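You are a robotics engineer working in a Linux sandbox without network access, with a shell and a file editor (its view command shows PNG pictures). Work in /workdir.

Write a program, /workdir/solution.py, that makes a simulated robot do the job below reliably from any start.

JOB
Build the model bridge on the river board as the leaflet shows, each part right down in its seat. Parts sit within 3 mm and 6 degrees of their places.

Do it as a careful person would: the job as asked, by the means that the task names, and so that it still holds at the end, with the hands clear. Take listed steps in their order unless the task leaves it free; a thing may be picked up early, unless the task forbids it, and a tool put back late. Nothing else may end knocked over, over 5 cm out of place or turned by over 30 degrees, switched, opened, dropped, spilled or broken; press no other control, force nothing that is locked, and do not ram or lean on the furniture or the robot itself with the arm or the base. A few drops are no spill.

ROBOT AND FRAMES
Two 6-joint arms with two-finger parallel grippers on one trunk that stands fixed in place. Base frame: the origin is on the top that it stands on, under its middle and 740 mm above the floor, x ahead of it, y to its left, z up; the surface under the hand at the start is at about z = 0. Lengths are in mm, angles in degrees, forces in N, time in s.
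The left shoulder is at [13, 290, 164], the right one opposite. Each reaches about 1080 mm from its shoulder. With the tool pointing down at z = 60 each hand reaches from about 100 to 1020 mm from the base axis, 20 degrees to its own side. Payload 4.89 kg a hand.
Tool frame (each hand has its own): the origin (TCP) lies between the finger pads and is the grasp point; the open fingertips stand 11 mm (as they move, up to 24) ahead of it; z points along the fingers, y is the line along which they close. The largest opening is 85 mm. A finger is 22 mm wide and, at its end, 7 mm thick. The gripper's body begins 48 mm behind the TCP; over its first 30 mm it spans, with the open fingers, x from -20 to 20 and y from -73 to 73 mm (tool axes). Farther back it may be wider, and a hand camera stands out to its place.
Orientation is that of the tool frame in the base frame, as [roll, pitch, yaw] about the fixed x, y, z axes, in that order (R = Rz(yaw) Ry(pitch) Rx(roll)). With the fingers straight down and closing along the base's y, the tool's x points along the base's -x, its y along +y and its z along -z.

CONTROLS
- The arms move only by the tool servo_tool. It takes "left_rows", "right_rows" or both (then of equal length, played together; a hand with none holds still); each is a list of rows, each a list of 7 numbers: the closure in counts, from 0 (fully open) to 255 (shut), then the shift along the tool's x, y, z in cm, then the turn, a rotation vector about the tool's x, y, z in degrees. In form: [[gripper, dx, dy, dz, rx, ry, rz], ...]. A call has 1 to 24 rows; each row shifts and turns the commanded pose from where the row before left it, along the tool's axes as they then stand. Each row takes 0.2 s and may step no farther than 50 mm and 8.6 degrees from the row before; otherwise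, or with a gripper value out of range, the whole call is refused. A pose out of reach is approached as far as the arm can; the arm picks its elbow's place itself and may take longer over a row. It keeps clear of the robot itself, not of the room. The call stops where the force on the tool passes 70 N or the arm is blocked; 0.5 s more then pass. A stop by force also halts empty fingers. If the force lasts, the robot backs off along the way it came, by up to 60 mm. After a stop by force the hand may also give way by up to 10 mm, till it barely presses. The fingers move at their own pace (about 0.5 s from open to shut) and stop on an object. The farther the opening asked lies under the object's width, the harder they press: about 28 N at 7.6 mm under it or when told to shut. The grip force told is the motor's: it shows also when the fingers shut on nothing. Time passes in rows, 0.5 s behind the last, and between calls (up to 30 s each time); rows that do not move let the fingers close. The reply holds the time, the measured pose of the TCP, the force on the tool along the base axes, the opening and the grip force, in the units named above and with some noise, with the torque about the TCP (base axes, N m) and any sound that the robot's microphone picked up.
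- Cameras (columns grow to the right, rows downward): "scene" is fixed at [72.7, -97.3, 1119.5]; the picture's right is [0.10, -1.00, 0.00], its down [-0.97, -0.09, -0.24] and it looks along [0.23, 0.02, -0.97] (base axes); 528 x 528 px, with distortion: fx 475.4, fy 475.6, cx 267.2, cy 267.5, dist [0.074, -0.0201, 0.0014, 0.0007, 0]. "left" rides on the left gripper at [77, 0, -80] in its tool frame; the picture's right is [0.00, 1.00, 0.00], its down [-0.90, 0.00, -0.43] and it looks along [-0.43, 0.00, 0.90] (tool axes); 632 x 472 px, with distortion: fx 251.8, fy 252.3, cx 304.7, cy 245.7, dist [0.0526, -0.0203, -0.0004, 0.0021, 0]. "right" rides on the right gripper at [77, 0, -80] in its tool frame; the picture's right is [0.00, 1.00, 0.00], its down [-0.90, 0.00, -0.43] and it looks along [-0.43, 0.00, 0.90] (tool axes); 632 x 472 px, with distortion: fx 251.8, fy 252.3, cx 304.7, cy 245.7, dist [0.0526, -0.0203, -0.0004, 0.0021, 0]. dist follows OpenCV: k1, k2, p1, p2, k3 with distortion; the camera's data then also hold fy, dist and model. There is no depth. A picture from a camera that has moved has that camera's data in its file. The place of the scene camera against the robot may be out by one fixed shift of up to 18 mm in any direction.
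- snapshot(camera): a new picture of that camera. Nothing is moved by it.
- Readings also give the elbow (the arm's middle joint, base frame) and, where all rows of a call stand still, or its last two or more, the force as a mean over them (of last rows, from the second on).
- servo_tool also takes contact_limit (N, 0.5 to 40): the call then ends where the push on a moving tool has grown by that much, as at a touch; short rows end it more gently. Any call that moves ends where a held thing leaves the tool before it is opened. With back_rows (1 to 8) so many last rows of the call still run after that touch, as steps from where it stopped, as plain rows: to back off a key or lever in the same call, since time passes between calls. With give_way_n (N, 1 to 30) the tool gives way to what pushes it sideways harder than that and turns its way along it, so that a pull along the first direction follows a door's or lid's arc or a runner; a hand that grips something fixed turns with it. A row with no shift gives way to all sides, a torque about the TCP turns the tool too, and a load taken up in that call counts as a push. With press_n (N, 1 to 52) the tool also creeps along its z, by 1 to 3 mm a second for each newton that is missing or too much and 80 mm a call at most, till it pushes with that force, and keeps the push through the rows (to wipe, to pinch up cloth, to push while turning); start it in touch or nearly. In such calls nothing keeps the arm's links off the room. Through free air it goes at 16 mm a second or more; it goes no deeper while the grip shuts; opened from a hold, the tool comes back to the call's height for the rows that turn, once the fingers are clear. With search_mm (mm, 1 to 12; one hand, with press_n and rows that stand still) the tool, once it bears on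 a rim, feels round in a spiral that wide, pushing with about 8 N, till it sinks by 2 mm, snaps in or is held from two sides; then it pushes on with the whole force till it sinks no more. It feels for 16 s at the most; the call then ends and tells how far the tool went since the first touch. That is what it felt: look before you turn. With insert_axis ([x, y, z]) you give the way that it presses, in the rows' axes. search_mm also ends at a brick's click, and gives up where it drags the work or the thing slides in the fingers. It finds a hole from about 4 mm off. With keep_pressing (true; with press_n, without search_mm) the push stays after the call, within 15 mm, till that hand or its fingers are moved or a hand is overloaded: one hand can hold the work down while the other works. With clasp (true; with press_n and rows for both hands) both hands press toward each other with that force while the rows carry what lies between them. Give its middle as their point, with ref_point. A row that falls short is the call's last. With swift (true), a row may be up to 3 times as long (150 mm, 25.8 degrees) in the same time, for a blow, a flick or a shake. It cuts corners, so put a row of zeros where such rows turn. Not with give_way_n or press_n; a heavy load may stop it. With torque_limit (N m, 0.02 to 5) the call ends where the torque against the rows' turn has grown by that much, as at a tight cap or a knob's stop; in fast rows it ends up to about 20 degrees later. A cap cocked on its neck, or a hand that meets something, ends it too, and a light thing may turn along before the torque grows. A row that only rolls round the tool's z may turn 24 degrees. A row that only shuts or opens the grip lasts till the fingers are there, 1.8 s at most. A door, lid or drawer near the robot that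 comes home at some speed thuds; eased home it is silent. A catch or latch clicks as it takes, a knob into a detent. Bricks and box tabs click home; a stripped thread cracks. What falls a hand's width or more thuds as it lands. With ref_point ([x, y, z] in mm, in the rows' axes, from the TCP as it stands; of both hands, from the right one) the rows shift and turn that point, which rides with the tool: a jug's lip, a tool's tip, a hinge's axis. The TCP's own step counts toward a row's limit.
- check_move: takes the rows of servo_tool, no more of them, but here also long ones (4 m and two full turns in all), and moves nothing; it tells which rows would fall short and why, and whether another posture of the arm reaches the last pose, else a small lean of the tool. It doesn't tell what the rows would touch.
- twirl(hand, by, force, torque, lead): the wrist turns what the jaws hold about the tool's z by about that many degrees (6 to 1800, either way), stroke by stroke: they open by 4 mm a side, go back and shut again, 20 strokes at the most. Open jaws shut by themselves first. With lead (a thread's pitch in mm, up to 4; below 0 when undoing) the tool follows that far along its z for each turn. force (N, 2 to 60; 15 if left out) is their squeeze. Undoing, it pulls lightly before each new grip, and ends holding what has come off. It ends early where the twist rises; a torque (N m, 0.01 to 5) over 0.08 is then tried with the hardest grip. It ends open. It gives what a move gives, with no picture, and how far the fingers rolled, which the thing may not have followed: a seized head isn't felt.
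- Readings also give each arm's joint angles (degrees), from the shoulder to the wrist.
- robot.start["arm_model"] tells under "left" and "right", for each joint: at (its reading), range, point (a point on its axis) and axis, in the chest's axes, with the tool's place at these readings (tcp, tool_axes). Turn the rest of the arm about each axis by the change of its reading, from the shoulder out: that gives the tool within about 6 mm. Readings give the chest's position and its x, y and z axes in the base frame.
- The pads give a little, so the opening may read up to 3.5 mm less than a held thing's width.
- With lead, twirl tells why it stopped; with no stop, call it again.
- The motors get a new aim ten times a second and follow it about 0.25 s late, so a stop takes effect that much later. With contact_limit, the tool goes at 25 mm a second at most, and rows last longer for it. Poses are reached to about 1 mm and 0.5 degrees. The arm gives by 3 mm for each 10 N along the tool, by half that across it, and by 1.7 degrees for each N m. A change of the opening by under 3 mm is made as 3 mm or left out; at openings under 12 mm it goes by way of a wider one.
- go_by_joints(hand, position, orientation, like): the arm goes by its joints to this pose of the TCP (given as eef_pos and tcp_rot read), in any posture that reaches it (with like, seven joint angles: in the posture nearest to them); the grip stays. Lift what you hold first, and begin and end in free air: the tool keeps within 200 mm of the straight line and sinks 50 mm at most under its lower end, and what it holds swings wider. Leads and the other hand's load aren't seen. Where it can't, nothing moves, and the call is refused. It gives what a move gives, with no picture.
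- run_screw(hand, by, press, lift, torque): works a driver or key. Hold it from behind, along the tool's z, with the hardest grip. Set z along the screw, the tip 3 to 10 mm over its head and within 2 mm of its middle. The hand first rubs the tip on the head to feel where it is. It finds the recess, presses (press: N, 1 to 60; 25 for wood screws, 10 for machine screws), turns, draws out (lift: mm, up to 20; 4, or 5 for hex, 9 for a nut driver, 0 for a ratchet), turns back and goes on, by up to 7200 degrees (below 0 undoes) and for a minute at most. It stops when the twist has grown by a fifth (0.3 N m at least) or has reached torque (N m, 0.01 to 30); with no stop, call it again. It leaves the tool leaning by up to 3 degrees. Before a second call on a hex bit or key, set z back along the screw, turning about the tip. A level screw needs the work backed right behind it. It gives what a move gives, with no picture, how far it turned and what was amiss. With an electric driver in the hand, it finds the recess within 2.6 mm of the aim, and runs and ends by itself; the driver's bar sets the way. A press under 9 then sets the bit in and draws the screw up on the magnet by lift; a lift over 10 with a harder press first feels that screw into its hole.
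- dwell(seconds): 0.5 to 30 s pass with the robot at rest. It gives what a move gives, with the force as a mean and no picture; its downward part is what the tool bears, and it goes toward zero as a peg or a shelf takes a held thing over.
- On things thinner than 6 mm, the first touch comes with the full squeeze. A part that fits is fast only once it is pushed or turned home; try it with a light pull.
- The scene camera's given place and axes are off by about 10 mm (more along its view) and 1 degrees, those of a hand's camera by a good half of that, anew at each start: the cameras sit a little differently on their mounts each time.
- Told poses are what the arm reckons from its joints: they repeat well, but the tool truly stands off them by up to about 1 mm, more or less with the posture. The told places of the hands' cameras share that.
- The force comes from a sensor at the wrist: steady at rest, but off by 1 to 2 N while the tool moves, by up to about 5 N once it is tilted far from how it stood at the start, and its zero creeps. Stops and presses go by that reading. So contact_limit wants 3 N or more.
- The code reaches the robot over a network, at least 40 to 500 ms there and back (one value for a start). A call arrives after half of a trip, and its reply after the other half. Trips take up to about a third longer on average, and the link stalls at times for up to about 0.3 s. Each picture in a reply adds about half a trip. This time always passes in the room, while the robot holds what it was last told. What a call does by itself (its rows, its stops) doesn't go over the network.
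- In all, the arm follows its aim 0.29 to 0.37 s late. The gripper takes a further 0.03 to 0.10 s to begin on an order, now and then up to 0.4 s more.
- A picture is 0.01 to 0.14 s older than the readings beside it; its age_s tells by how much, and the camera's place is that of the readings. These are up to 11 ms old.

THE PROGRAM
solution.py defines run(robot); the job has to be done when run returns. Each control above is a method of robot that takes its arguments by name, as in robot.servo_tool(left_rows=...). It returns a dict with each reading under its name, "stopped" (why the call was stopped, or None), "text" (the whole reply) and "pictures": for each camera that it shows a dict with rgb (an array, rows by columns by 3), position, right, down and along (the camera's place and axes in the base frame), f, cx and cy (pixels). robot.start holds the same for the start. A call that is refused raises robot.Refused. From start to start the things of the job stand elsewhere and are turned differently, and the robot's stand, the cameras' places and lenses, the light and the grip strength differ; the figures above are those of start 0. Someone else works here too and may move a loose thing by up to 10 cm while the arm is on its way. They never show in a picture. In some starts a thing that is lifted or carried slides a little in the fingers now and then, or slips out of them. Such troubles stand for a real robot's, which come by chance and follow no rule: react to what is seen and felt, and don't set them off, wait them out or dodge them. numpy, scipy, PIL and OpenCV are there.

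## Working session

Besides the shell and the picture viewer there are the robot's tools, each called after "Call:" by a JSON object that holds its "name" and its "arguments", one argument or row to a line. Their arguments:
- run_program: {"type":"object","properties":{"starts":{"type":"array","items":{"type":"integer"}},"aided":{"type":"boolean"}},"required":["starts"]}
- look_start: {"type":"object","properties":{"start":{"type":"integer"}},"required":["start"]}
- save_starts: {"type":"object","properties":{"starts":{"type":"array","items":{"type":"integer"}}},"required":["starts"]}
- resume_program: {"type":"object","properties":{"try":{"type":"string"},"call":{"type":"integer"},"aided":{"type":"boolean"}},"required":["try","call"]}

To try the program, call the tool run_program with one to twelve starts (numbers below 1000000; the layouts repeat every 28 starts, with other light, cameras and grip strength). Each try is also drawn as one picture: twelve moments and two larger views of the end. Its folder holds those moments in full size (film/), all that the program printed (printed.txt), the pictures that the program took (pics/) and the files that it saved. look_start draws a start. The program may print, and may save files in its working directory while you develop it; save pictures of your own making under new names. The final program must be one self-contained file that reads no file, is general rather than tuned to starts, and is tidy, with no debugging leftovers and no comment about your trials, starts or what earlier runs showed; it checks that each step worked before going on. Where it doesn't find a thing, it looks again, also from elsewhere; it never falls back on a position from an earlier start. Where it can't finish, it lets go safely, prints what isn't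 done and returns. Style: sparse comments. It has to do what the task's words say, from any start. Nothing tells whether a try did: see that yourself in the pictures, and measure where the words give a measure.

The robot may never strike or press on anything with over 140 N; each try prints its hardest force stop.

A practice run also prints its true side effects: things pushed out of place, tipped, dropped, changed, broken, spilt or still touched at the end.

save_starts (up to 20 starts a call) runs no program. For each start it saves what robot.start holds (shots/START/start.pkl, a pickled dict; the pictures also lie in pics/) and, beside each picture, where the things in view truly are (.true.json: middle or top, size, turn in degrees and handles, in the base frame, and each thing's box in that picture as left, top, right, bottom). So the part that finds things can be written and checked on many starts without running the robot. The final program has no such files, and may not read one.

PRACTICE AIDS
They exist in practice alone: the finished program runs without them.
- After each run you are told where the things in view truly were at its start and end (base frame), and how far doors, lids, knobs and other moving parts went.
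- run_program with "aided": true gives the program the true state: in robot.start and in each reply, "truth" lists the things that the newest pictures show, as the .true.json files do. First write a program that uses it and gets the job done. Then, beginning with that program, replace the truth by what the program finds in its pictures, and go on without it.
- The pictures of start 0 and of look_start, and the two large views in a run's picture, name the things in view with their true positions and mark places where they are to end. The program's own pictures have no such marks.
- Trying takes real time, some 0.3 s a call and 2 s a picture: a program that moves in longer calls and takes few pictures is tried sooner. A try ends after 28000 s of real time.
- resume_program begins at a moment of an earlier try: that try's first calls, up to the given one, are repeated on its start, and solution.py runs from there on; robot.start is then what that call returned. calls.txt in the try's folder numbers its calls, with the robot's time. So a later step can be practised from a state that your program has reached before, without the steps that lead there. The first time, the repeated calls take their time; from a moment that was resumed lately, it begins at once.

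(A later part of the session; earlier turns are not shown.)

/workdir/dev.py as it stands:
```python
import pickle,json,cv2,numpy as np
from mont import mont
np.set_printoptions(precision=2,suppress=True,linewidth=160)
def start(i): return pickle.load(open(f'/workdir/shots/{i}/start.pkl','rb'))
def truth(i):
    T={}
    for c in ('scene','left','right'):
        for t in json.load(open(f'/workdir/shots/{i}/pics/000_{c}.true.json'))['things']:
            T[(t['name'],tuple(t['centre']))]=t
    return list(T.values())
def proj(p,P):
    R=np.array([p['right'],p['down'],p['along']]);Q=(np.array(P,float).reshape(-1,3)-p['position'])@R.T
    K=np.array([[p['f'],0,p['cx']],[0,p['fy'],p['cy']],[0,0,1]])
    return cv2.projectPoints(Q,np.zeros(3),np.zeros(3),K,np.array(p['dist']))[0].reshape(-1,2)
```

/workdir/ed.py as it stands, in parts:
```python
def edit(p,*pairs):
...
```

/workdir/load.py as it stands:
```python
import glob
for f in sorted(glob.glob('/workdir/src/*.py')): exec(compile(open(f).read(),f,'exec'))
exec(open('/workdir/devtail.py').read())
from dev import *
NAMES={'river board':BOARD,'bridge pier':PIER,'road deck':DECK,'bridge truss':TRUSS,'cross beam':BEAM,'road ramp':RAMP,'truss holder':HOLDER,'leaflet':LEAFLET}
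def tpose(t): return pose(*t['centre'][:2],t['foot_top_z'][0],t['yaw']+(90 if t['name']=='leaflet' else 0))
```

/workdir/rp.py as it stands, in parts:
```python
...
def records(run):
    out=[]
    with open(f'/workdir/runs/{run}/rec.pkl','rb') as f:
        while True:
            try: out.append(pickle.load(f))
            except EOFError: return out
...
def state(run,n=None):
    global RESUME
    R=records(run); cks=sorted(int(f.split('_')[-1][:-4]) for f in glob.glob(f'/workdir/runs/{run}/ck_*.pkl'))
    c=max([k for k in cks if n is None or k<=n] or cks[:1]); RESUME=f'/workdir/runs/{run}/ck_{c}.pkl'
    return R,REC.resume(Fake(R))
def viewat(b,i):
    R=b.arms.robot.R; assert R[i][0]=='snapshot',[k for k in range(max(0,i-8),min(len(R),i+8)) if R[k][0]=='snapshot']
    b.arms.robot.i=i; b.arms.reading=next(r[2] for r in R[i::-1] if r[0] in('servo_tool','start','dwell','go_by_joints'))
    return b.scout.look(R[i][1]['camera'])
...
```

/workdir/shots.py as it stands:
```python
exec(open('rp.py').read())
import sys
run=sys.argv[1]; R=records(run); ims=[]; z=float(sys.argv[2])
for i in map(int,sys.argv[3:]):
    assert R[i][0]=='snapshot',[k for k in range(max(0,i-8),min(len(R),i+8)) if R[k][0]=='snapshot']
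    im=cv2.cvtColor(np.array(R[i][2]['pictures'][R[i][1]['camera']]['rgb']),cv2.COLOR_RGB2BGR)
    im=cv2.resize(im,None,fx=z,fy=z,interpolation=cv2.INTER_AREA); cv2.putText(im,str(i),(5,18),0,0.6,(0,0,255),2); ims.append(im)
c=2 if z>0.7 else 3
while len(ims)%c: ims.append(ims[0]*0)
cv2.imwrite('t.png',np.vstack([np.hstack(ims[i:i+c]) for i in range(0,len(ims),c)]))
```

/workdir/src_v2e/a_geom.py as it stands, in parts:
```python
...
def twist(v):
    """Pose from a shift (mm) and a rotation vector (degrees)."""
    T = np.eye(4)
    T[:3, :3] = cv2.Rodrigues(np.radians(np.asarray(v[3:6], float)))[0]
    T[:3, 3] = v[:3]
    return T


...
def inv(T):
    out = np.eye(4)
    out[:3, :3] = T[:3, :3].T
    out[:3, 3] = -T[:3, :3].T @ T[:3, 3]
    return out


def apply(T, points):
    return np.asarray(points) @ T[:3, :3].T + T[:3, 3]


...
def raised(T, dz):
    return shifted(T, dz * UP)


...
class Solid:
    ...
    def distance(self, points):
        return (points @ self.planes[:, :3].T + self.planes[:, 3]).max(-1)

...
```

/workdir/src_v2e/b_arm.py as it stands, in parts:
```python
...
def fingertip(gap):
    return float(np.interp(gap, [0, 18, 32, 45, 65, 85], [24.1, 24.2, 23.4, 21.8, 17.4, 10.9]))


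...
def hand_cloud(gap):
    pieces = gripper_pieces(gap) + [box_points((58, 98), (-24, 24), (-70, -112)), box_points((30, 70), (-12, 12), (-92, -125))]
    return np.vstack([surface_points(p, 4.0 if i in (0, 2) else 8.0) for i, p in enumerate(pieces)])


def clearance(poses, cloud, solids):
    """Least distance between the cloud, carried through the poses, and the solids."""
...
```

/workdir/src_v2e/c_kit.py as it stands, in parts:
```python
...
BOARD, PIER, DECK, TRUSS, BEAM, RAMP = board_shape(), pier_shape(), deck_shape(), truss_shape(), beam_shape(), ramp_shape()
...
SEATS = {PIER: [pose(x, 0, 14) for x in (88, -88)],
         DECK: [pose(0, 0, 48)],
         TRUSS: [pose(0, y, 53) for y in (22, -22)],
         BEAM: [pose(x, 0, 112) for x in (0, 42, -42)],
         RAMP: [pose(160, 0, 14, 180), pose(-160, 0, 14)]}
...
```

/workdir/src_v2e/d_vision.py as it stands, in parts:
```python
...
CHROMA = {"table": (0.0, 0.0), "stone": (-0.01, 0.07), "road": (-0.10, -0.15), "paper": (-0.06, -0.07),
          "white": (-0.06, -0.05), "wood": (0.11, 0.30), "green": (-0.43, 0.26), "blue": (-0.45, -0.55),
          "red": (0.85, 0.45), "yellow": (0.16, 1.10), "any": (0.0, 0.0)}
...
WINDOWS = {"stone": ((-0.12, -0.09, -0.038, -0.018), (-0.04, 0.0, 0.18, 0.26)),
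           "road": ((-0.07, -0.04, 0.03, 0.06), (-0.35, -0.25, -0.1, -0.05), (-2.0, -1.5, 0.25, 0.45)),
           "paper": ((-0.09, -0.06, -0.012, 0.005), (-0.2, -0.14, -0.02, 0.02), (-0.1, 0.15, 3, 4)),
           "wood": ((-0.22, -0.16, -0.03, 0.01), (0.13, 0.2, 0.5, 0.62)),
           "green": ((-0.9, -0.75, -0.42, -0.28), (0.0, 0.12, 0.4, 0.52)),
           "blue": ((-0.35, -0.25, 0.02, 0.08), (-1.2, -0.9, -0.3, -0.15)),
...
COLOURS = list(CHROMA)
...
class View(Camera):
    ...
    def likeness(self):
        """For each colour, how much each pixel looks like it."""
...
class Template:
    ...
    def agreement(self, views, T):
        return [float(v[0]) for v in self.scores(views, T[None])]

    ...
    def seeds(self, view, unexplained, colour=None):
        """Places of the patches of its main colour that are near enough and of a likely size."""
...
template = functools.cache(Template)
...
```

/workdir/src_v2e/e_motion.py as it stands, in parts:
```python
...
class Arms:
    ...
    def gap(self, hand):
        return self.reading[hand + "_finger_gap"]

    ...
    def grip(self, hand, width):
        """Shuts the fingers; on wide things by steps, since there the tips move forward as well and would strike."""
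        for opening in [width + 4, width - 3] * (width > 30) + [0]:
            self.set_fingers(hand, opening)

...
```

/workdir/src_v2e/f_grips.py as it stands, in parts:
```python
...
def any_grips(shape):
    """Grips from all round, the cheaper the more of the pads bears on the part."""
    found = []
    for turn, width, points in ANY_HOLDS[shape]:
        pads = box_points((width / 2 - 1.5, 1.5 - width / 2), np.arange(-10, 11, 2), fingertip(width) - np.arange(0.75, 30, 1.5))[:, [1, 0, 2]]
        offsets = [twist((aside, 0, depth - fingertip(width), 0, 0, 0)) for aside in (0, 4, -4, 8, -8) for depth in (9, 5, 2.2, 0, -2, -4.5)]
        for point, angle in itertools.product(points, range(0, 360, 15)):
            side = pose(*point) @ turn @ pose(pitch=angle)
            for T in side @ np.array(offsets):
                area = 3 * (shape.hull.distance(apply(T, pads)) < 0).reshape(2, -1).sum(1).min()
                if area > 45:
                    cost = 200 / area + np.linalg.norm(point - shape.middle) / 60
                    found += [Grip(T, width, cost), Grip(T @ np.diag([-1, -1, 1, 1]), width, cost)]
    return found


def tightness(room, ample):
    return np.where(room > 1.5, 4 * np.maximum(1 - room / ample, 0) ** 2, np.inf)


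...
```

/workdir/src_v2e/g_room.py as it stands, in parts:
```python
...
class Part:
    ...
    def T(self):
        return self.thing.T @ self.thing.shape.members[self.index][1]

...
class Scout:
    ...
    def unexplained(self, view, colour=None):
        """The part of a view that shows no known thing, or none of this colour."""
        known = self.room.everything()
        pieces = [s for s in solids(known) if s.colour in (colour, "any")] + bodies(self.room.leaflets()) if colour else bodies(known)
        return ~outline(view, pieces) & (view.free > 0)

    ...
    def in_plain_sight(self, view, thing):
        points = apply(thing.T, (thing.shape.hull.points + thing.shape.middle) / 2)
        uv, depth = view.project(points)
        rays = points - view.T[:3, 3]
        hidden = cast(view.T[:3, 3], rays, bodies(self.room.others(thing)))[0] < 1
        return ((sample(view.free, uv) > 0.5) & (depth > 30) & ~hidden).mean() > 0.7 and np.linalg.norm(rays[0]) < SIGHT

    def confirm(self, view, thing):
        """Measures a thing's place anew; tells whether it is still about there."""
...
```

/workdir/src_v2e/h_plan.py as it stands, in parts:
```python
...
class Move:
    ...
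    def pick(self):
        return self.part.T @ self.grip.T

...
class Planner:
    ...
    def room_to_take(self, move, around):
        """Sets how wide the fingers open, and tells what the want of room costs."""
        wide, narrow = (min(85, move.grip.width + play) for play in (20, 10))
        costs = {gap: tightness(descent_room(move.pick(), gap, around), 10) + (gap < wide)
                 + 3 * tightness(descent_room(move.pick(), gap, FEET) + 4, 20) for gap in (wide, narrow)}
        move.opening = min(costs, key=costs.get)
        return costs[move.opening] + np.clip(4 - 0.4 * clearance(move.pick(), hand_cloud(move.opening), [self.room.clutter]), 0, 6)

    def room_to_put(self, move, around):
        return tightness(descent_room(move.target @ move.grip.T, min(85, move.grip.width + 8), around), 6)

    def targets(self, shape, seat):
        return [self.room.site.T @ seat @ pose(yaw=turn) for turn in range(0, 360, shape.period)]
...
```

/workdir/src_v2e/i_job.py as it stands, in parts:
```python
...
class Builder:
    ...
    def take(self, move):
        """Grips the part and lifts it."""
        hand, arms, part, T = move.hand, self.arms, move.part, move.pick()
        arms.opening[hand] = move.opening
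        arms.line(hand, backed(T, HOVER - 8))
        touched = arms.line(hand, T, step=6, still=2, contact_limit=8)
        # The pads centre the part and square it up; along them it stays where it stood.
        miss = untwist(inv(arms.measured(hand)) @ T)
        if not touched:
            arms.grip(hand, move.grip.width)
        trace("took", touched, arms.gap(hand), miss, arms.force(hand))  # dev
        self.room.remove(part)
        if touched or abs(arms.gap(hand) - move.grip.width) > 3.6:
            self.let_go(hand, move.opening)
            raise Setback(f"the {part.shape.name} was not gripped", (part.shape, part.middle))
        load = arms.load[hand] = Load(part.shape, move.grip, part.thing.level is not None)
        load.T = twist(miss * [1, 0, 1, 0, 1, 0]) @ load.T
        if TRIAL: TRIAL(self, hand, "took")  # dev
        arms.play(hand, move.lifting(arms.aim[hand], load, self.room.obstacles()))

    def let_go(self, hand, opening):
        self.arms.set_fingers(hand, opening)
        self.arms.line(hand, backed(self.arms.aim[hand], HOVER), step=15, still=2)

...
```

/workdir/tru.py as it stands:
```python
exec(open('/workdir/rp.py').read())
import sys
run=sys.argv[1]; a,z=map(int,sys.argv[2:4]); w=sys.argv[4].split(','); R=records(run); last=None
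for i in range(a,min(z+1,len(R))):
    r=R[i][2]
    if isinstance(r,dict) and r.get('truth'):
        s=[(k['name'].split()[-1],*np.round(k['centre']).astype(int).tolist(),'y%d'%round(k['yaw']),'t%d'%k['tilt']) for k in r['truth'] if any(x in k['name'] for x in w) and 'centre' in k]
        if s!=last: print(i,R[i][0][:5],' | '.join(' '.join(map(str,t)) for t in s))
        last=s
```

```bash
cd /workdir && export OMP_NUM_THREADS=1 OPENBLAS_NUM_THREADS=1 && python - <<'E'
exec(open('/workdir/rp.py').read())
R=records('033_start56'); print([i for i in range(121,230) if R[i][0]=='snapshot'], [i for i in range(705,790) if R[i][0]=='snapshot'])
E
python tru.py 033_start56 118 480 deck | head -8; sed -n 1,175p src/d_vision.py
```

```text
[125, 128, 131, 134, 137, 140, 143, 146, 149, 152, 155, 158, 161, 164, 167, 170, 173, 176, 179, 182, 185, 190, 193, 196, 199, 202, 206, 209, 212, 215, 218, 221, 224] [712, 715, 720, 723, 726, 729, 732, 735, 738, 741, 744, 747, 750, 753, 756, 759, 762, 765, 768, 771, 774, 777, 780, 784, 788]
118 check deck 290 424 31 y-31 t0
119 servo deck 262 173 81 y-83 t0
120 servo deck 293 168 20 y-105 t29
# ---------------------------------------------------------------- seeing

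# Log colour ratios (red to green, both to blue), measured from the table's.
CHROMA = {"table": (0.0, 0.0), "stone": (-0.01, 0.07), "road": (-0.10, -0.15), "paper": (-0.06, -0.07),
          "white": (-0.06, -0.05), "wood": (0.11, 0.30), "green": (-0.43, 0.26), "blue": (-0.45, -0.55),
          "red": (0.85, 0.45), "yellow": (0.16, 1.10), "any": (0.0, 0.0)}
# Where each colour's pixels lie: across and along the drift of the light's colour, and in brightness.
WINDOWS = {"stone": ((-0.12, -0.09, -0.038, -0.018), (-0.04, 0.0, 0.18, 0.26)),
           "road": ((-0.07, -0.04, 0.03, 0.06), (-0.35, -0.25, -0.1, -0.05), (-2.0, -1.5, 0.25, 0.45)),
           "paper": ((-0.09, -0.06, -0.012, 0.005), (-0.2, -0.14, -0.02, 0.02), (-0.1, 0.15, 3, 4)),
           "wood": ((-0.22, -0.16, -0.03, 0.01), (0.13, 0.2, 0.5, 0.62)),
           "green": ((-0.9, -0.75, -0.42, -0.28), (0.0, 0.12, 0.4, 0.52)),
           "blue": ((-0.35, -0.25, 0.02, 0.08), (-1.2, -0.9, -0.3, -0.15)),
           "red": ((0.3, 0.45, 1.2, 1.5), (0.1, 0.25, 0.9, 1.2)),
           "yellow": ((-1.5, -1.2, -0.28, -0.19), (0.38, 0.5, 2.2, 2.6))}
COLOURS = list(CHROMA)
CHROMAS = np.array(list(CHROMA.values()))
VIVID = [COLOURS.index(c) for c in ("road", "green", "blue", "red", "yellow")]


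def sample(image, uv):
    flat = uv.reshape(-1, 2).astype(np.float32)
    rows = np.resize(flat, (len(flat) // 1024 + 1, 1024, 2))
    values = cv2.remap(image, rows, None, cv2.INTER_LINEAR, borderMode=cv2.BORDER_CONSTANT)
    return values.reshape(-1, *image.shape[2:])[:len(flat)].reshape(uv.shape[:-1] + image.shape[2:])


def cast(eye, rays, solids):
    """For each ray the depth, colour, face normal and index of the first solid that it meets."""
    depth, colour = np.full(len(rays), np.inf), np.zeros(len(rays), int)
    normal, index = np.zeros((len(rays), 3)), np.full(len(rays), -1)
    ways = unit(rays)
    for i, solid in enumerate(solids):
        middle = solid.points.mean(0) - eye
        spare = middle @ middle - ((solid.points - middle - eye) ** 2).sum(1).max()
        near = np.flatnonzero(ways @ middle > (np.sqrt(spare) if spare > 0 else -np.inf))
        if len(near):
            t, face = solid.meet(eye, rays[near])
            first = t < depth[near]
            hit = near[first]
            depth[hit], colour[hit], index[hit] = t[first], COLOURS.index(solid.colour), i
            normal[hit] = UP if solid.round else solid.planes[face[first], :3]
    return depth, colour, normal, index


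def told_place(picture):
    T = np.eye(4)
    T[:3, :3] = Rotation.from_matrix(np.column_stack([picture[k] for k in ("right", "down", "along")])).as_matrix()
    T[:3, 3] = picture["position"]
    return T


class Camera:
    """A pinhole at a pose, with the parts of the picture that the robot leaves free."""

    def __init__(self, picture, T):
        self.focal, self.centre = np.array([picture["f"], picture["fy"]]), np.array([picture["cx"], picture["cy"]])
        self.size, self.T = np.array(picture["rgb"].shape[1::-1]), T

    def project(self, points):
        local = (points - self.T[:3, 3]) @ self.T[:3, :3]
        return local[..., :2] / np.maximum(local[..., 2:], 5.0) * self.focal + self.centre, local[..., 2]

    def rays(self, uv):
        return np.c_[(uv - self.centre) / self.focal, np.ones(len(uv))] @ self.T[:3, :3].T

    def on_level(self, uv, z):
        rays = self.rays(uv)
        return self.T[:3, 3] + rays * ((z - self.T[2, 3]) / np.minimum(rays[:, 2], -0.05))[:, None]

    def cover(self, mask, points, value):
        depth = self.project(points)[1] - 8
        front, back = points[depth > 0], points[depth <= 0]
        if len(front):
            share = depth[depth > 0, None] / (depth[depth > 0, None] - depth[depth <= 0])
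            cut = front[:, None] + share[..., None] * (back - front[:, None])
            uv = self.project(np.r_[front, cut.reshape(-1, 3)])[0]
            cv2.fillConvexPoly(mask, cv2.convexHull(uv.round().astype(np.int32)), value)


class View(Camera):
    """One picture, straightened and prepared for finding colours and edges."""

    def __init__(self, picture, told, mount, tints, gripper, links):
        super().__init__(picture, told @ mount)
        self.told = told
        K = np.array([[self.focal[0], 0, self.centre[0]], [0, self.focal[1], self.centre[1]], [0, 0, 1]])
        maps = cv2.initUndistortRectifyMap(K, np.array(picture["dist"], float), None, K, tuple(self.size), cv2.CV_32FC1)
        self.rgb = cv2.remap(picture["rgb"], *maps, cv2.INTER_CUBIC, borderMode=cv2.BORDER_REPLICATE)
        free = cv2.remap(np.ones(self.rgb.shape[:2], np.uint8), *maps, cv2.INTER_NEAREST)
        ball = unit(box_points((-1, 0, 1), (-1, 0, 1), (-1, 0, 1)))
        for a, b, radius in links:
            self.cover(free, np.vstack([a + (b - a) * t + (radius + 4) * ball for t in (0, 0.25, 0.5, 0.75, 1)]), 0)
        self.room = cv2.erode(free, np.ones((5, 5)), borderValue=0).astype(np.float32)
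        for solid in gripper:
            self.cover(free, solid.points, 0)
        self.free = cv2.erode(free, np.ones((13, 13)), borderValue=1) * self.room
        self.gripper = gripper

        sharp = cv2.GaussianBlur(self.rgb.astype(np.float32), (0, 0), 0.6)
        self.scale = cv2.GaussianBlur(sharp.mean(2), (0, 0), 3.0) + 25
        self.slopes = [cv2.Sobel(sharp, cv2.CV_32F, i, 1 - i, scale=1 / 8) for i in (1, 0)]
        logs = np.log(cv2.GaussianBlur(sharp, (0, 0), 0.8) + 4)
        chroma = np.dstack([logs[..., 0] - logs[..., 1], logs[..., :2].mean(2) - logs[..., 2]])
        self.light = logs.mean(2)

        # The table's tint is the commonest one in front of the robot; the camera's earlier pictures have a say too.
        u, v = box_points(np.arange(0, self.size[0], 5), np.arange(0, self.size[1], 5), (0,)).astype(int).T[:2]
        x, y, _ = self.on_level(np.c_[u, v], 0).T
        table = (self.free[v, u] > 0) & (x > -60) & (x < 450) & (np.abs(y) < 520)
        bins = np.arange(-0.2, 0.45, 0.01)
        counts = ndimage.gaussian_filter(np.histogram2d(*chroma[v, u][table].T, bins=(bins, bins))[0], 2)
        if table.mean() > 0.2 or not tints:
            tints.append(bins[np.array(np.unravel_index(counts.argmax(), counts.shape))] + 0.005)
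        self.grey = np.median(tints, 0).astype(np.float32)
        alike = (self.free[v, u] > 0) & (np.abs(chroma[v, u] - self.grey).max(1) < 0.04)
        if alike.mean() > 0.05:
            self.grey = np.median(chroma[v, u][alike], 0)
        self.chroma = chroma - self.grey
        self.light -= np.median(self.light[v, u][alike]) if alike.any() else 4.8

    def hide(self, solids):
        """Leaves out the part of the picture that a held thing covers."""
        mask = np.ones(self.free.shape, np.uint8)
        for solid in solids:
            self.cover(mask, solid.points, 0)
        self.free = self.free * cv2.erode(mask, np.ones((9, 9)), borderValue=1)

    def likeness(self):
        """For each colour, how much each pixel looks like it."""
        a, b = cv2.split(cv2.GaussianBlur(self.chroma, (0, 0), 0.7))
        maps = np.zeros((len(COLOURS), *a.shape), np.float16)
        for name, windows in WINDOWS.items():
            shares = [np.interp(v, w, (0, 1, 1, 0)) for v, w in zip((a - 0.65 * b, b, self.light), windows)]
            maps[COLOURS.index(name)] = np.min(shares, 0)
        return maps


class Edges:
    """The bits of a shape's edges that ought to show in a view, and what the picture holds across each."""

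    def __init__(self, view, shape, T, others, reach, held=False):
        points = apply(T, shape.points)
        uv, depth = view.project(points)
        along = view.project(points + shape.tangents @ T[:3, :3].T)[0] - uv
        normal = unit(along)[:, ::-1] * [1, -1]
        keep = (depth > 25) & (np.linalg.norm(along, axis=1) * depth > 0.3 * view.focal[0])
        keep = np.flatnonzero(keep & (sample(view.room if held else view.free, uv) > 0.99))
        uv, depth, normal = uv[keep], depth[keep], normal[keep]
        solids = [s.moved(T) for s in shape.solids] + others + (view.gripper if held else [])
        rays = view.rays(np.vstack([uv - 1.4 * normal, uv, uv + 1.4 * normal]))
        met, colour, face, index = (v.reshape(3, len(uv), *v.shape[1:]) for v in cast(view.T[:3, 3], rays, solids))
        own = (index >= 0) & (index < len(shape.solids))
        shown = (met[1] > depth - 0.8) & (own[0] | own[2]) & ~(~own & (met < depth - 1.5)).any(0)
        shown &= ~(own & (colour == COLOURS.index("any")))[::2].any(0)
        crease = (colour[0] == colour[2]) & own[0] & own[2]
        shown &= ~crease | (dot(face[0], face[2]) < 0.8)
        keep, uv, depth, normal = keep[shown], uv[shown], depth[shown], normal[shown]
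        self.uv, self.normal, self.count = uv, normal, len(uv)
        self.weight = shape.weights[keep] * np.where(crease[shown], 0.6, 1.0) * np.where(points[keep, 2] < 3, 0.4, 1.0)
        self.outward = (own[0] * 1.0 - own[2])[shown]

        pull = np.c_[normal * view.focal, -dot(normal, uv - view.centre)] / depth[:, None] @ view.T[:3, :3].T @ T[:3, :3]
        self.jacobian = np.c_[pull, np.radians(np.cross(shape.points[keep], pull))]
        self.reach = reach
        across = uv[:, None] + np.arange(-reach - 2, reach + 3)[:, None] * normal[:, None]
        (gx, gy), (nx, ny) = (sample(g, across) for g in view.slopes), normal.T[:, :, None, None]
        steep, sideways = gx * nx + gy * ny, gx * ny - gy * nx
        colour, own = colour[::2, shown], own[::2, shown]
        contrast = CHROMAS[colour[1]] - CHROMAS[colour[0]]
        size = np.linalg.norm(contrast, axis=1)[:, None]

        # Next to a strong colour, a mix of the channels that is blind to the other side ignores its shading too.
        a, b = (CHROMAS[colour] + view.grey).transpose(2, 0, 1)
```

```bash
cd /workdir && sed -n 175,410p src/d_vision.py
```

```text
        a, b = (CHROMAS[colour] + view.grey).transpose(2, 0, 1)
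        tints = unit(np.exp(np.stack([a / 2, -a / 2, -b], -1)))
        vivid = (own & np.isin(colour, VIVID)).astype(float)
        sign = (vivid[1] - vivid[0])[:, None] * (size > 0.35)
        mix = sign * (np.where(sign > 0, tints[1], tints[0]) - dot(*tints)[:, None] * np.where(sign > 0, tints[0], tints[1]))
        slope, sideways = (np.where(sign != 0, dot(g, unit(mix)[:, None]), np.sqrt((g * g).mean(-1))) for g in (steep, sideways))
        rounded = (colour == COLOURS.index("stone")).all(0)
        slope[rounded] = 1.4 * ndimage.gaussian_filter1d(slope[rounded], 1.3)
        faint = np.where(sign != 0, 0.012 + 0.04 * np.linalg.norm(mix, axis=1)[:, None], 0.016)
        strength = (np.maximum(slope - 0.7 * np.abs(sideways), 0) / (sample(view.scale, across) + 1e-3))[:, 2:-2] ** 2
        chroma = sample(view.chroma, across)
        share = dot(chroma[:, 4:] - chroma[:, :-4], contrast[:, None]) / (size ** 2 + 1e-9)
        doubt = np.clip(1 - size / 0.25, 0.05, 1)
        before, middle, after = slope[:, 1:-3], slope[:, 2:-2], slope[:, 3:-1]
        peak = (middle > before) & (middle >= after) & (sample(view.room, across)[:, 2:-2] > 0.99)
        self.response = peak * strength / (strength + faint ** 2) * (doubt + (1 - doubt) * np.clip(share / 0.35, 0, 1))
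        offset = 0.5 * (before - after) / np.minimum(before - 2 * middle + after, -1e-6)
        self.place = np.arange(-reach, reach + 1) + np.clip(offset, -0.5, 0.5)

    def votes(self, changes, blur):
        """How well the picture bears out each of these small changes of the pose."""
        table = cv2.GaussianBlur(self.response * self.weight[:, None], (2 * int(3 * blur) + 1, 1), blur) * blur * 2.5
        table = np.pad(np.minimum(table, 1), ((0, 0), (1, 1))).astype(np.float32)
        at = np.clip((changes @ self.jacobian.T + self.reach + 1.5).astype(int), 0, 2 * self.reach + 2)
        return table[np.arange(self.count), at].sum(1)

    def matches(self, change, width):
        expected = self.jacobian @ change[:6] + self.outward * change[6]
        score = self.response * np.exp(-0.5 * ((self.place - expected[:, None]) / width) ** 2)
        best = np.arange(self.count), score.argmax(1)
        return self.place[best], score[best] * self.weight


class Fit:
    """A shape's pose, drawn onto the edges in some views.

    spread: how far the guess may be off along and about the shape's axes; search: how far to scan for it."""

    def __init__(self, views, shape, guess, spread, others=(), search=(0, 0, 0, 0, 0, 0), held=False):
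        self.T, self.shape, others = guess, shape, list(others)
        search = np.array(search, float)
        for span in (search, search / 3) if search.any() else ():
            edges = [Edges(v, shape, self.T, others, 24, held) for v in views]
            jacobian = np.vstack([e.jacobian for e in edges])
            if len(jacobian) < 12:
                break
            pixels = span * np.sqrt((jacobian ** 2).mean(0))
            blur = max(1.0, pixels.max() / 9)
            steps = [np.linspace(-s, s, 2 * int(np.ceil(p / blur)) + 1) for s, p in zip(span, pixels)]
            changes = np.stack(np.meshgrid(*steps), -1).reshape(-1, 6).astype(np.float32)
            votes = sum(e.votes(changes, blur) for e in edges if e.count)
            self.T = self.T @ twist(changes[(votes * (1 - 0.03 * ((changes / (search + 1e-9)) ** 2).sum(1))).argmax()])
        # A seventh unknown lets the whole outline seem a little fatter or thinner than it is.
        prior = np.diag(1 / np.r_[spread, 0.25] ** 2)
        for widths in ((2.0, 1.5, 1.2, 1.0), (1.2, 0.9, 0.7, 0.7)):
            self.edges = [Edges(v, shape, self.T, others, 5, held) for v in views]
            jacobian, change = np.vstack([np.c_[e.jacobian, e.outward] for e in self.edges]), np.zeros(7)
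            for width in widths:
                place, weight = map(np.concatenate, zip(*(e.matches(change, width) for e in self.edges)))
                trust = weight / (0.3 ** 2 * max(1.0, weight.sum() / 40))
                normal = jacobian.T * trust @ jacobian + prior
                change = np.linalg.solve(normal, jacobian.T * trust @ place - prior @ np.r_[untwist(inv(guess) @ self.T), 0])
            self.T = self.T @ twist(change)
        self.count = len(jacobian)
        total = sum(e.weight.sum() for e in self.edges)
        self.support, self.evidence = weight.sum() / max(total, 8), weight.sum() - 0.3 * total
        self.covariance = np.linalg.inv(normal)[:6, :6]
        self.doubt = np.sqrt(np.diag(self.covariance))


def strongest(fits):
    return max(fits, key=lambda fit: fit.evidence)


class Template:
    """A shape as spots of colour within a ring that is free of its main colour, from any side."""

    def __init__(self, shape):
        self.shape, self.known = shape, np.zeros(18 * 16, bool)
        self.points, self.colours = np.zeros((18 * 16, 120, 3), np.float32), np.zeros((18 * 16, 120), int)
        self.stride = float(np.clip(shape.size[:2].min() / 4, 4, 20))
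        spots, colours, area = self.spots(UP)
        shares = np.bincount(colours, minlength=len(COLOURS)) / len(colours)
        self.main = int(np.argmax(shares * np.where(np.array(COLOURS) == "wood", 0.1, 1)))
        self.level, self.area = spots[colours == self.main, 2].mean(), area * shares[self.main]
        self.painted = np.vstack([s.points for s in shape.solids if s.colour == COLOURS[self.main]])

    def spots(self, toward):
        across = np.linalg.svd(toward[None])[2][1:]
        flat = self.shape.hull.points @ across.T
        lattice = np.arange(300)[:, None] * [0.7549, 0.5698] % 1
        eye = 1e5 * toward
        rays = ((flat.min(0) + lattice * np.ptp(flat, axis=0)) @ across - eye) / 1e5
        depth, colour, _, index = cast(eye, rays, self.shape.solids)
        shown = (index >= 0) & np.isin(colour, [COLOURS.index(c) for c in WINDOWS])
        return eye + rays[shown] * depth[shown, None], colour[shown], shown.mean() * np.ptp(flat, axis=0).prod()

    def aspects(self, towards):
        """Spots and their colours as seen from each of these directions."""
        x, y, z = unit(towards).T
        keys = (np.round(np.degrees(np.arctan2(y, x)) / 20) % 18 * 16 + np.round(np.degrees(np.arccos(z)) / 12)).astype(int)
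        for key in np.unique(keys[~self.known[keys]]):
            toward = pose(yaw=20 * (key // 16), pitch=12 * (key % 16))[:3, 2]
            spots, colours, _ = self.spots(toward)
            ways = disc(1, 0, 24)[:, :2] @ np.linalg.svd(toward[None])[2][1:]
            corners = (self.painted[(ways @ self.painted.T).argmax(1)] + self.stride * ways)[np.r_[:24, 0]]
            run = np.r_[0, np.linalg.norm(np.diff(corners, axis=0), axis=1).cumsum()]
            ring = np.column_stack([np.interp(np.linspace(0, run[-1], 40, endpoint=False), run, c) for c in corners.T])
            self.points[key], self.known[key] = np.r_[np.resize(spots, (80, 3)), ring], True
            self.colours[key] = np.r_[np.resize(colours, 80), np.full(40, self.main)]
        return self.points[keys], self.colours[keys]

    def scores(self, views, poses):
        """For each pose: how well the colours agree, and what share of the spots is in sight."""
        turns, places, agreement, seen = poses[:, :3, :3], poses[:, :3, 3], 0, 0
        for view in views:
            points, colours = self.aspects(np.einsum("nji,nj->ni", turns, view.T[:3, 3] - places) - self.shape.middle)
            uv = view.project(points @ turns.transpose(0, 2, 1) + places[:, None])[0]
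            u, v = (np.clip(uv[..., i] + 0.5, 0, view.size[i] - 1).astype(int) for i in (0, 1))
            free = view.free[v, u]
            alike = view.likeness[colours, v, u] * free
            agreement += alike[:, :80].mean(1) - alike[:, 80:].mean(1)
            seen += free[:, :80].mean(1)
        return agreement / np.maximum(seen, 0.6), seen

    def agreement(self, views, T):
        return [float(v[0]) for v in self.scores(views, T[None])]

    def judged(self, views, fit):
        fit.colour, fit.seen = self.agreement(views, fit.T)
        fit.merit = fit.support + 0.5 * fit.colour
        return fit

    def seeds(self, view, unexplained, colour=None):
        """Places of the patches of its main colour that are near enough and of a likely size."""
        mask = ((view.likeness[COLOURS.index(colour) if colour else self.main] > 0.5) & unexplained).astype(np.uint8)
        mask = cv2.morphologyEx(mask, cv2.MORPH_OPEN, np.ones((3, 3)))
        labels = cv2.connectedComponents(cv2.dilate(mask, np.ones((5, 5))))[1]
        found = []
        for i, box in enumerate(ndimage.find_objects(labels), 1):
            v, u = np.nonzero((labels[box] == i) & (mask[box] > 0))
            points = view.on_level(np.c_[u + box[1].start, v + box[0].start], self.level)
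            area = (view.project(points)[1] ** 3).sum() / view.focal.prod() / max(view.T[2, 3] - self.level, 30)
            middle = np.median(points, 0)
            near = np.linalg.norm(middle - view.T[:3, 3]) < 500 + self.shape.size.max()
            if area > 0.15 * self.area and len(u) > 25 and near:
                found.append((abs(np.log(area / self.area)), middle))
        return [middle for _, middle in sorted(found, key=lambda f: f[0])[:6]]

    def guesses(self, views, seed, yaws=None):
        """The few likeliest poses round a seed, upright on the table."""
        turn = float(np.clip(1200 / self.shape.size[:2].max(), 5, 15))
        yaws = np.arange(0, self.shape.period, turn) if yaws is None else yaws

        def scan(middle, reach, stride, yaws):
            steps = stride * np.arange(-int(reach / stride), int(reach / stride) + 1)
            grid = box_points(middle[0] + steps, middle[1] + steps, yaws)
            return grid, self.scores(views, twists(grid * [1, 1, 0], grid * UP))[0]

        grid, score = scan(seed, 0.45 * self.shape.size.max(), 1.5 * self.stride, yaws)
        found, least = [], max(0.3, 0.75 * score.max())
        while len(found) < 3 and score.max() > least:
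            best = grid[score.argmax()]
            alike = np.abs(wrap(grid[:, 2] - best[2], self.shape.period)) < 25
            score[alike & (np.linalg.norm((grid - best)[:, :2], axis=1) < 2.4 * self.stride)] = 0
            near, fine = scan(best, 1.5 * self.stride, self.stride / 2, best[2] + np.arange(-3, 4) * turn / 2)
            x, y, yaw = near[fine.argmax()]
            found.append(pose(x, y, 0, yaw))
        return found

    def find(self, views, seed, yaws=None):
        """The best fit round a seed, upright on the table."""
        search = (self.stride, self.stride, 0, 0, 0, np.clip(900 / self.shape.size.max(), 3, 12))
        fits = [Fit(views, self.shape, T, (10, 10, 1, 0.3, 0.3, 8), search=search) for T in self.guesses(views, seed, yaws)]
        return max((self.judged(views, fit) for fit in fits), key=lambda fit: fit.merit, default=None)

    def tumbled_guesses(self, views, eye, seed):
        """The few likeliest poses of any kind on the line from the eye through a seed, by trial and improvement."""
        rng, n, size, centring = np.random.default_rng(0), 4000, self.shape.size.max(), pose(*-self.shape.middle)
        spins = Rotation.random(n, rng).as_rotvec(degrees=True)
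        spins[::2] = np.array([[0, 0, 0], [90, 0, 0], [-90, 0, 0], [0, 90, 0], [0, -90, 0], [180, 0, 0]])[rng.integers(6, size=n // 2)]
        places = seed + (eye - seed) / (eye - seed)[2] * (2 + rng.exponential(35, (n, 1)) - seed[2])
        poses = twists(places + rng.normal(0, 0.08 * size, (n, 3)) * [1, 1, 0], UP * rng.uniform(0, 360, (n, 1))) @ twists(0 * spins, spins)
        poses = poses[np.argsort(-self.scores(views, poses @ centring)[0])[:48]]
        for step in (1, 1, 0.7, 0.7, 0.5, 0.5, 0.3, 0.3):
            changes = step * rng.normal(0, [0.06 * size] * 3 + [12] * 3, (40, 6)) * (rng.random((40, 6)) < 0.5)
            changes[0] = 0
            trials = poses[:, None] @ twists(changes[:, :3], changes[:, 3:])
            scores = self.scores(views, trials.reshape(-1, 4, 4) @ centring)[0].reshape(len(poses), -1)
            poses = trials[np.arange(len(poses)), scores.argmax(1)]
        found, scores = [], scores.max(1)
        for i in np.argsort(-scores):
            if scores[i] > max(0.3, 0.7 * scores.max()) and all(self.shape.apart(poses[i] @ centring, T) > 0.12 * size for T in found):
                found.append(poses[i] @ centring)
        return found[:5]

    def refit(self, views, T, others):
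        """A fit in all six ways."""
        turn = np.clip(700 / self.shape.size[[[1, 2], [0, 2], [0, 1]]].max(1), 4, 12)
        for search in ((4, 4, 4, 0, 0, 0), (0, 0, 0, *turn), (2, 2, 2, 0, 0, 0)):
            fit = Fit(views, self.shape, T, (5, 5, 5, 8, 8, 8), others, search)
            T = fit.T
        return self.judged(views, fit)

    def find_tumbled(self, views, guesses, others):
        """The best fit of any kind; colours tell little of which way up a part lies, so the best are flipped and slid as well."""
        def flips(T):
            return [T] + [turned(T, 180 * axis, apply(T, self.shape.middle)) for axis in T[:3, :3].T[:1 + 2 * (self.shape.period == 360)]]

        fits = sorted((self.refit(views, T, others) for T in guesses), key=lambda fit: -fit.merit)[:2]
        for flipped in [T for fit in fits for T in flips(fit.T)]:
            slid = strongest(Fit(views, self.shape, T, (5, 5, 5, 8, 8, 8), others, (5, 5, 5, 0, 0, 0)) for T in self.shape.slides(flipped))
            fits.append(self.refit(views, slid.T, others))
        return max((fit for fit in fits if self.shape.lowest(fit.T) > -4), key=lambda fit: fit.merit, default=None)


template = functools.cache(Template)


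def calibrate(sightings, board):
    """The mounts of the cameras and the place of the board that best explain its fits in views from many sides."""
    cameras = sorted({sighting[0] for sighting in sightings})
    terms = []
    for camera, told, seen, covariance in sightings:
        lever = inv(seen)
        sway = np.column_stack([untwist(lever @ twist(v) @ inv(lever)) for v in np.diag([0.35] * 3 + [0.04] * 3)])
        spread = covariance + sway @ sway.T
        terms.append((6 * cameras.index(camera) + 3, told, seen, np.linalg.inv(np.linalg.cholesky(spread))))

    def errors(x):
        place = board @ pose(x[0], x[1], 0, x[2])
        misses = [w @ untwist(inv(told @ twist(x[i:i + 6]) @ seen) @ place) for i, told, seen, w in terms]
        return np.concatenate(misses + [(x[3:].reshape(-1, 6) / [5, 5, 5, 0.6, 0.6, 0.6]).ravel()])

    x = least_squares(errors, np.zeros(3 + 6 * len(cameras)), loss="soft_l1", f_scale=2.0).x
    return {c: twist(x[3 + 6 * i:9 + 6 * i]) for i, c in enumerate(cameras)}, board @ pose(x[0], x[1], 0, x[2])
```

```bash
cd /workdir && export OMP_NUM_THREADS=1 OPENBLAS_NUM_THREADS=1 && python shots.py 033_start56 0.5 125 128 131 678 712 784
```

```text
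(no output)
```

View /workdir/t.png

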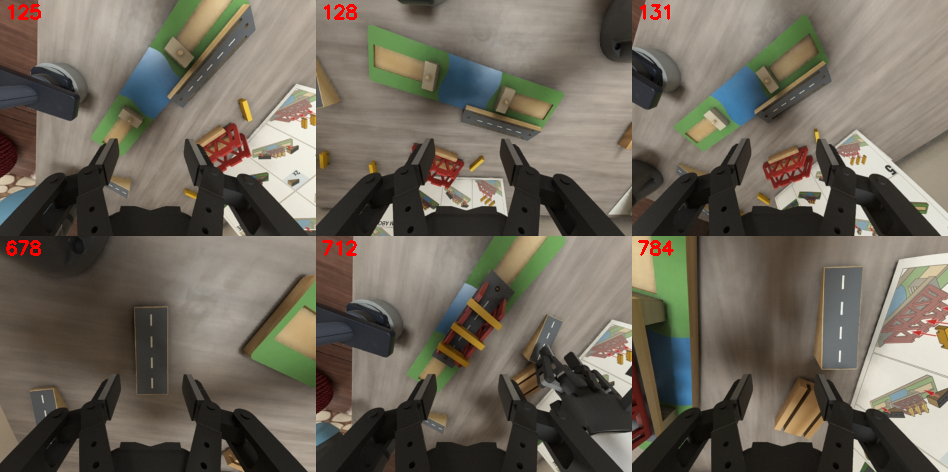

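```bash
cd /workdir && export OMP_NUM_THREADS=1 OPENBLAS_NUM_THREADS=1 && cat > col3.py <<'E'
exec(open('/workdir/rp.py').read())
R,b=state('033_start56',130)
ims=[]
for i,pts in ((125,[(425,135),(400,160)]),(128,[(350,250),(400,262)]),(678,[(285,200),(318,260)]),(784,[(400,150),(440,200)])):
    v=viewat(b,i)
    for u,w in pts:
        c=v.chroma[w-2:w+3,u-2:u+3].mean((0,1)); print(i,v.hand,'grey',v.grey.round(2),'a-.65b %.3f b %.3f light %.2f'%(c[0]-.65*c[1],c[1],v.light[w,u]),v.rgb[w,u])
    L=np.dstack([v.likeness[COLOURS.index(c)].astype(np.float32) for c in('road','stone','wood')])
    ims.append(cv2.resize((L*255).astype(np.uint8),None,fx=.5,fy=.5))
cv2.imwrite('t.png',np.vstack([np.hstack(ims[:2]),np.hstack(ims[2:])]))
E
python col3.py
```

```text
125 left grey [0.07 0.12] a-.65b -0.005 b -0.094 light -0.65 [75 76 74]
125 left grey [0.07 0.12] a-.65b -0.012 b -0.059 light -0.73 [70 70 67]
128 left grey [0.07 0.12] a-.65b -0.009 b -0.072 light -0.48 [73 71 68]
128 left grey [0.07 0.12] a-.65b -0.017 b -0.071 light -0.18 [128 128 119]
678 left grey [0.06 0.11] a-.65b -0.012 b 0.003 light -1.06 [47 45 41]
678 left grey [0.06 0.11] a-.65b -0.014 b -0.009 light -0.98 [52 50 45]
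784 left grey [0.07 0.13] a-.65b -0.007 b -0.143 light -0.20 [ 98 103 102]
784 left grey [0.07 0.13] a-.65b -0.004 b -0.152 light -0.09 [112 115 116]
```

View /workdir/t.png

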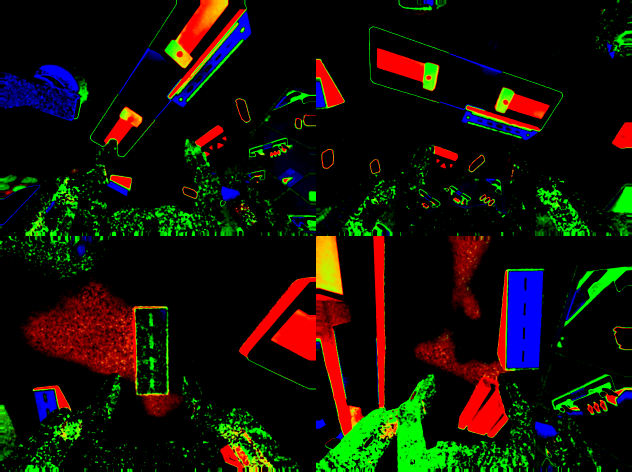

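```bash
cd /workdir && export OMP_NUM_THREADS=1 OPENBLAS_NUM_THREADS=1 && cat load.py; cat > col4.py <<'E'
exec(open('/workdir/rp.py').read())
import sys
ROAD=COLOURS.index('road')
def variant(v,k,l0):
    a,b=cv2.split(cv2.GaussianBlur(v.chroma,(0,0),0.7)); W=WINDOWS['road']
    def f(bb): return np.min([np.interp(x,w,(0,1,1,0)) for x,w in zip((a-0.65*b,bb,v.light),W)],0)
    return np.maximum(f(b),f(b+k*np.clip(v.light-l0,-0.7,0)))
V=[(0,0),(0.15,-0.4),(0.22,-0.4),(0.2,-0.55),(0.3,-0.55)]
out=[]
for run in sorted(glob.glob('runs/03[02]_*')+glob.glob('runs/029_*')+glob.glob('runs/033_*')):
    run=run[5:]; cks=sorted(int(f.split('_')[-1][:-4]) for f in glob.glob(f'runs/{run}/ck_*.pkl'))
    R,b=state(run,cks[1]); rows=[]; fp=[]
    things=[t for t in b.room.things if t.shape in(DECK,RAMP)]
    for i in range(1,cks[1]+70):
        if R[i][0]!='snapshot': continue
        v=viewat(b,i); L=v.likeness; ms=[variant(v,*p) for p in V]; ue=b.scout.unexplained(v)
        for t in things:
            if b.scout.in_plain_sight(v,t) and (i<=cks[1] or t.shape is RAMP):
                r=[]
                for m in ms: L[ROAD]=m; r.append(template(t.shape).agreement([v],t.T)[0])
                if max(r)>0.1 or i<=cks[1]: rows.append(r)
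        r=[]
        for m in ms: L[ROAD]=m; r.append(len(template(RAMP).seeds(v,ue)))
        fp.append(r)
    rows=np.array(rows); print(run,len(rows),'mean',rows.mean(0).round(2),'min',rows.min(0).round(2),'false',np.mean(fp,0).round(1),flush=True); out.append(rows)
o=np.vstack(out); print(o.mean(0).round(3),(o<0.3).mean(0).round(3),(o<0.15).mean(0).round(3))
E
timeout 560 python col4.py
```

```text
import glob
for f in sorted(glob.glob('/workdir/src/*.py')): exec(compile(open(f).read(),f,'exec'))
exec(open('/workdir/devtail.py').read())
from dev import *
NAMES={'river board':BOARD,'bridge pier':PIER,'road deck':DECK,'bridge truss':TRUSS,'cross beam':BEAM,'road ramp':RAMP,'truss holder':HOLDER,'leaflet':LEAFLET}
def tpose(t): return pose(*t['centre'][:2],t['foot_top_z'][0],t['yaw']+(90 if t['name']=='leaflet' else 0))
029_start54 2 mean [0.66 0.67 0.68 0.66 0.66] min [0.6  0.62 0.63 0.61 0.61] false [0.1 0.  0.  0.  0. ]
029_start56 8 mean [0.71 0.74 0.75 0.73 0.73] min [0.57 0.65 0.65 0.63 0.65] false [0.  0.  0.1 0.  0.2]
029_start58 4 mean [0.88 0.9  0.91 0.89 0.89] min [0.86 0.88 0.88 0.86 0.86] false [0.3 0.3 0.2 0.3 0.2]
029_start59 1 mean [0.88 0.88 0.88 0.88 0.88] min [0.88 0.88 0.88 0.88 0.88] false [0.4 0.5 0.7 0.4 0.6]
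029_start61 8 mean [0.78 0.78 0.78 0.78 0.78] min [0.61 0.61 0.61 0.61 0.61] false [0.2 0.2 0.2 0.2 0.2]
029_start64 15 mean [0.75 0.76 0.76 0.75 0.76] min [0.62 0.62 0.62 0.62 0.62] false [0.2 0.3 0.3 0.3 0.3]
030_start65 3 mean [0.83 0.83 0.83 0.83 0.83] min [0.8 0.8 0.8 0.8 0.8] false [0.2 0.2 0.2 0.1 0.1]
030_start66 7 mean [0.71 0.72 0.72 0.71 0.71] min [0.56 0.57 0.57 0.57 0.57] false [0.1 0.  0.  0.  0. ]
030_start68 7 mean [0.82 0.83 0.83 0.83 0.82] min [0.66 0.66 0.66 0.66 0.66] false [0.1 0.2 0.2 0.2 0.2]
030_start71 3 mean [0.76 0.78 0.78 0.77 0.78] min [0.64 0.65 0.65 0.64 0.64] false [0. 0. 0. 0. 0.]
030_start72 8 mean [0.79 0.8  0.81 0.79 0.79] min [0.62 0.66 0.7  0.62 0.64] false [0. 0. 0. 0. 0.]
030_start73 5 mean [0.84 0.84 0.85 0.84 0.84] min [0.66 0.68 0.69 0.66 0.66] false [0.1 0.2 0.2 0.2 0.2]
030_start74 16 mean [0.82 0.82 0.82 0.82 0.82] min [0.66 0.66 0.66 0.66 0.66] false [0.2 0.4 0.4 0.3 0.4]
032_start75 4 mean [0.65 0.68 0.69 0.65 0.66] min [0.51 0.56 0.58 0.52 0.52] false [0.3 0.3 0.4 0.3 0.4]
032_start76 3 mean [0.8 0.8 0.8 0.8 0.8] min [0.77 0.77 0.77 0.77 0.77] false [0.1 0.1 0.1 0.1 0.1]
032_start77 7 mean [0.73 0.75 0.75 0.74 0.74] min [0.6  0.68 0.69 0.65 0.67] false [1.  1.1 1.1 1.1 1.1]
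032_start78 6 mean [0.76 0.76 0.76 0.76 0.75] min [0.57 0.6  0.61 0.59 0.59] false [0.1 0.2 0.2 0.2 0.2]
032_start79 1 mean [0.81 0.88 0.9  0.86 0.87] min [0.81 0.88 0.9  0.86 0.87] false [0.1 0.  0.  0.  0. ]
032_start80 6 mean [0.76 0.78 0.79 0.77 0.78] min [0.71 0.74 0.74 0.74 0.74] false [0. 0. 0. 0. 0.]
032_start81 4 mean [0.76 0.82 0.83 0.78 0.79] min [0.71 0.8  0.8  0.76 0.76] false [0.  0.2 0.3 0.3 0.3]
033_start56 8 mean [0.71 0.74 0.75 0.72 0.73] min [0.54 0.64 0.64 0.61 0.64] false [0.  0.  0.1 0.  0.2]
033_start58 4 mean [0.89 0.91 0.91 0.9  0.9 ] min [0.88 0.9  0.9  0.89 0.89] false [0.1 0.1 0.2 0.1 0.2]
033_start64 15 mean [0.76 0.77 0.77 0.76 0.76] min [0.59 0.59 0.59 0.59 0.59] false [0.1 0.2 0.2 0.2 0.2]
033_start66 7 mean [0.72 0.72 0.72 0.72 0.72] min [0.59 0.6  0.6  0.6  0.6 ] false [0. 0. 0. 0. 0.]
[0.77 0.78 0.78 0.77 0.78] [0. 0. 0. 0. 0.] [0. 0. 0. 0. 0.]
```

```bash
cd /workdir && export OMP_NUM_THREADS=1 OPENBLAS_NUM_THREADS=1 && cat ed.py | head -20 && python - <<'E'
from ed import edit
edit('src/d_vision.py',
("""        maps = np.zeros((len(COLOURS), *a.shape), np.float16)
        for name, windows in WINDOWS.items():
            shares = [np.interp(v, w, (0, 1, 1, 0)) for v, w in zip((a - 0.65 * b, b, self.light), windows)]
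""","""        maps = np.zeros((len(COLOURS), *a.shape), np.float16)
        # Shade can be warm enough to hide the little by which the road differs from the table.
        cooled = np.clip(CHROMA["road"][1], b + 0.22 * np.clip(self.light + 0.4, -0.7, 0), b)
        for name, windows in WINDOWS.items():
            shares = [np.interp(v, w, (0, 1, 1, 0)) for v, w in zip((a - 0.65 * b, cooled if name == "road" else b, self.light), windows)]
"""))
edit('src/f_grips.py',
("""        offsets = [twist((aside""","""        linkage = hand_cloud(width)[hand_cloud(width)[:, 2] < fingertip(width) - 40]
        offsets = [twist((aside"""),
("""                if area > 45:
""","""                if area > 45 and shape.hull.distance(apply(T, linkage)).min() > 1:
"""))
edit('src/h_plan.py',
("""        move.opening = min(costs, key=costs.get)
        return costs[move.opening] + np.clip(4 - 0.4 * clearance(move.pick(), hand_cloud(move.opening), [self.room.clutter]), 0, 6)
""","""        move.opening = min(costs, key=costs.get)
        # On the way up, neither the shut hand nor its load may catch under the bridge.
        cloud = np.r_[hand_cloud(move.grip.width), apply(inv(move.grip.T), move.part.shape.cloud)]
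        headroom = clearance([raised(move.pick(), z) for z in (20, 30, 40, 55, 70)], cloud, [s for s in around if s.points[:, 2].min() > 25])
        crowding = np.clip(4 - 0.4 * clearance(move.pick(), hand_cloud(move.opening), [self.room.clutter]), 0, 6)
        return costs[move.opening] + tightness(headroom - 4, 10) + crowding
"""))
edit('src/i_job.py',
("""            self.let_go(hand, move.opening)
""","""            self.let_go(hand, max(move.opening, arms.gap(hand) + 12))
"""))
E
cat > t_h.py <<'E'
exec(open('/workdir/rp.py').read())
t=time.time(); print({s.name:len(any_grips(s)) for s in SEATS},time.time()-t)
R,b=state('033_start56',125)
for i in (125,128,131,134,137):
    v=viewat(b,i); print(i,[[s.round() for s in template(DECK).seeds(v,b.scout.unexplained(v,c),c)] for c in('road','wood')])
R,b=state('033_start56',675); v=viewat(b,678); print([b.scout.confirm(v,t) for t in b.room.things if t.shape is RAMP and t.T[0,3]<250])
R,b=state('033_start56',712)
for i in (712,715,720,723,726):
    v=viewat(b,i); print(i,[[s.round() for s in template(RAMP).seeds(v,b.scout.unexplained(v,c),c)] for c in('road','wood')])
E
python t_h.py; python sh.py 033_start56 709 905 'examined|found|SETBACK|gone|move'|cut -c1-150
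```

```text
def edit(p,*pairs):
    p='/workdir/'+p; s=open(p).read()
    for a,b in pairs:
        if isinstance(a,tuple):
            i=s.index(a[0]); j=s.index(a[1],i) if a[1] else len(s); s=s[:i]+b+s[j:]
        else:
            assert s.count(a)==1,(p,a,s.count(a)); s=s.replace(a,b)
    open(p,'w').write(s)
{'pier': 5422, 'deck': 4692, 'truss': 6546, 'beam': 6480, 'ramp': 4534} 3.1358680725097656
125 [[array([307., 192.,  14.])], []]
128 [[array([299., 160.,  14.])], []]
131 [[array([302., 178.,  14.])], []]
134 [[array([301., 178.,  14.])], []]
137 [[array([292., 146.,  14.])], [array([310., 607.,  14.])]]
confirm ramp 0.66 0.87 1.00 210 [ 0.7  0.1  0.6  0.5 -0.1  1.1]
[np.True_]
712 [[array([384., 132.,  28.])], [array([359.,  99.,  28.])]]
715 [[array([381., 134.,  28.])], [array([361.,  86.,  28.]), array([325., 509.,  28.])]]
720 [[array([388., 113.,  28.])], []]
723 [[array([388., 113.,  28.])], []]
726 [[array([389., 102.,  28.])], [array([340., 509.,  28.])]]
#709 SETBACK the ramp slipped (test, 0.85) 1251.20 [397.5 116.7 73.2]
#780 examined ramp [362.8 78.7 27.6] 4 0.73 0.44 4.00 [389.6 112.7 -0.2 0.3 -1.1 -89.1]
#780 move ramp left 1.29 [389.2 99.0 33.3] 270.88 1.01 64 to [240.1 234.7 14.2] True
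#784 move ramp left 1.37 [457.9 137.5 31.8] 271.70 0.48 64 to [240.1 234.7 14.2] True
#788 SETBACK the ramp is no longer where it was 1377.10 [457.4 151.5 22.3]
#830 examined ramp [176.3 331.2 27.6] 4 0.14 0.45 3.70 [238.8 266.5 62.4 -24.5 -122.0 5.6]
#865 move ramp left 4.69 [215.0 -283.8 33.9] 190.67 10.06 64 to [156.0 -74.1 14.8] True
#903 examined ramp [426.4 133.4 27.6] 4 0.73 0.45 4.00 [456.8 151.9 -1.0 -0.4 0.1 -88.3]
#903 move ramp right 2.22 [457.4 138.0 32.4] 271.68 0.36 64 to [241.8 233.3 14.1] True
```

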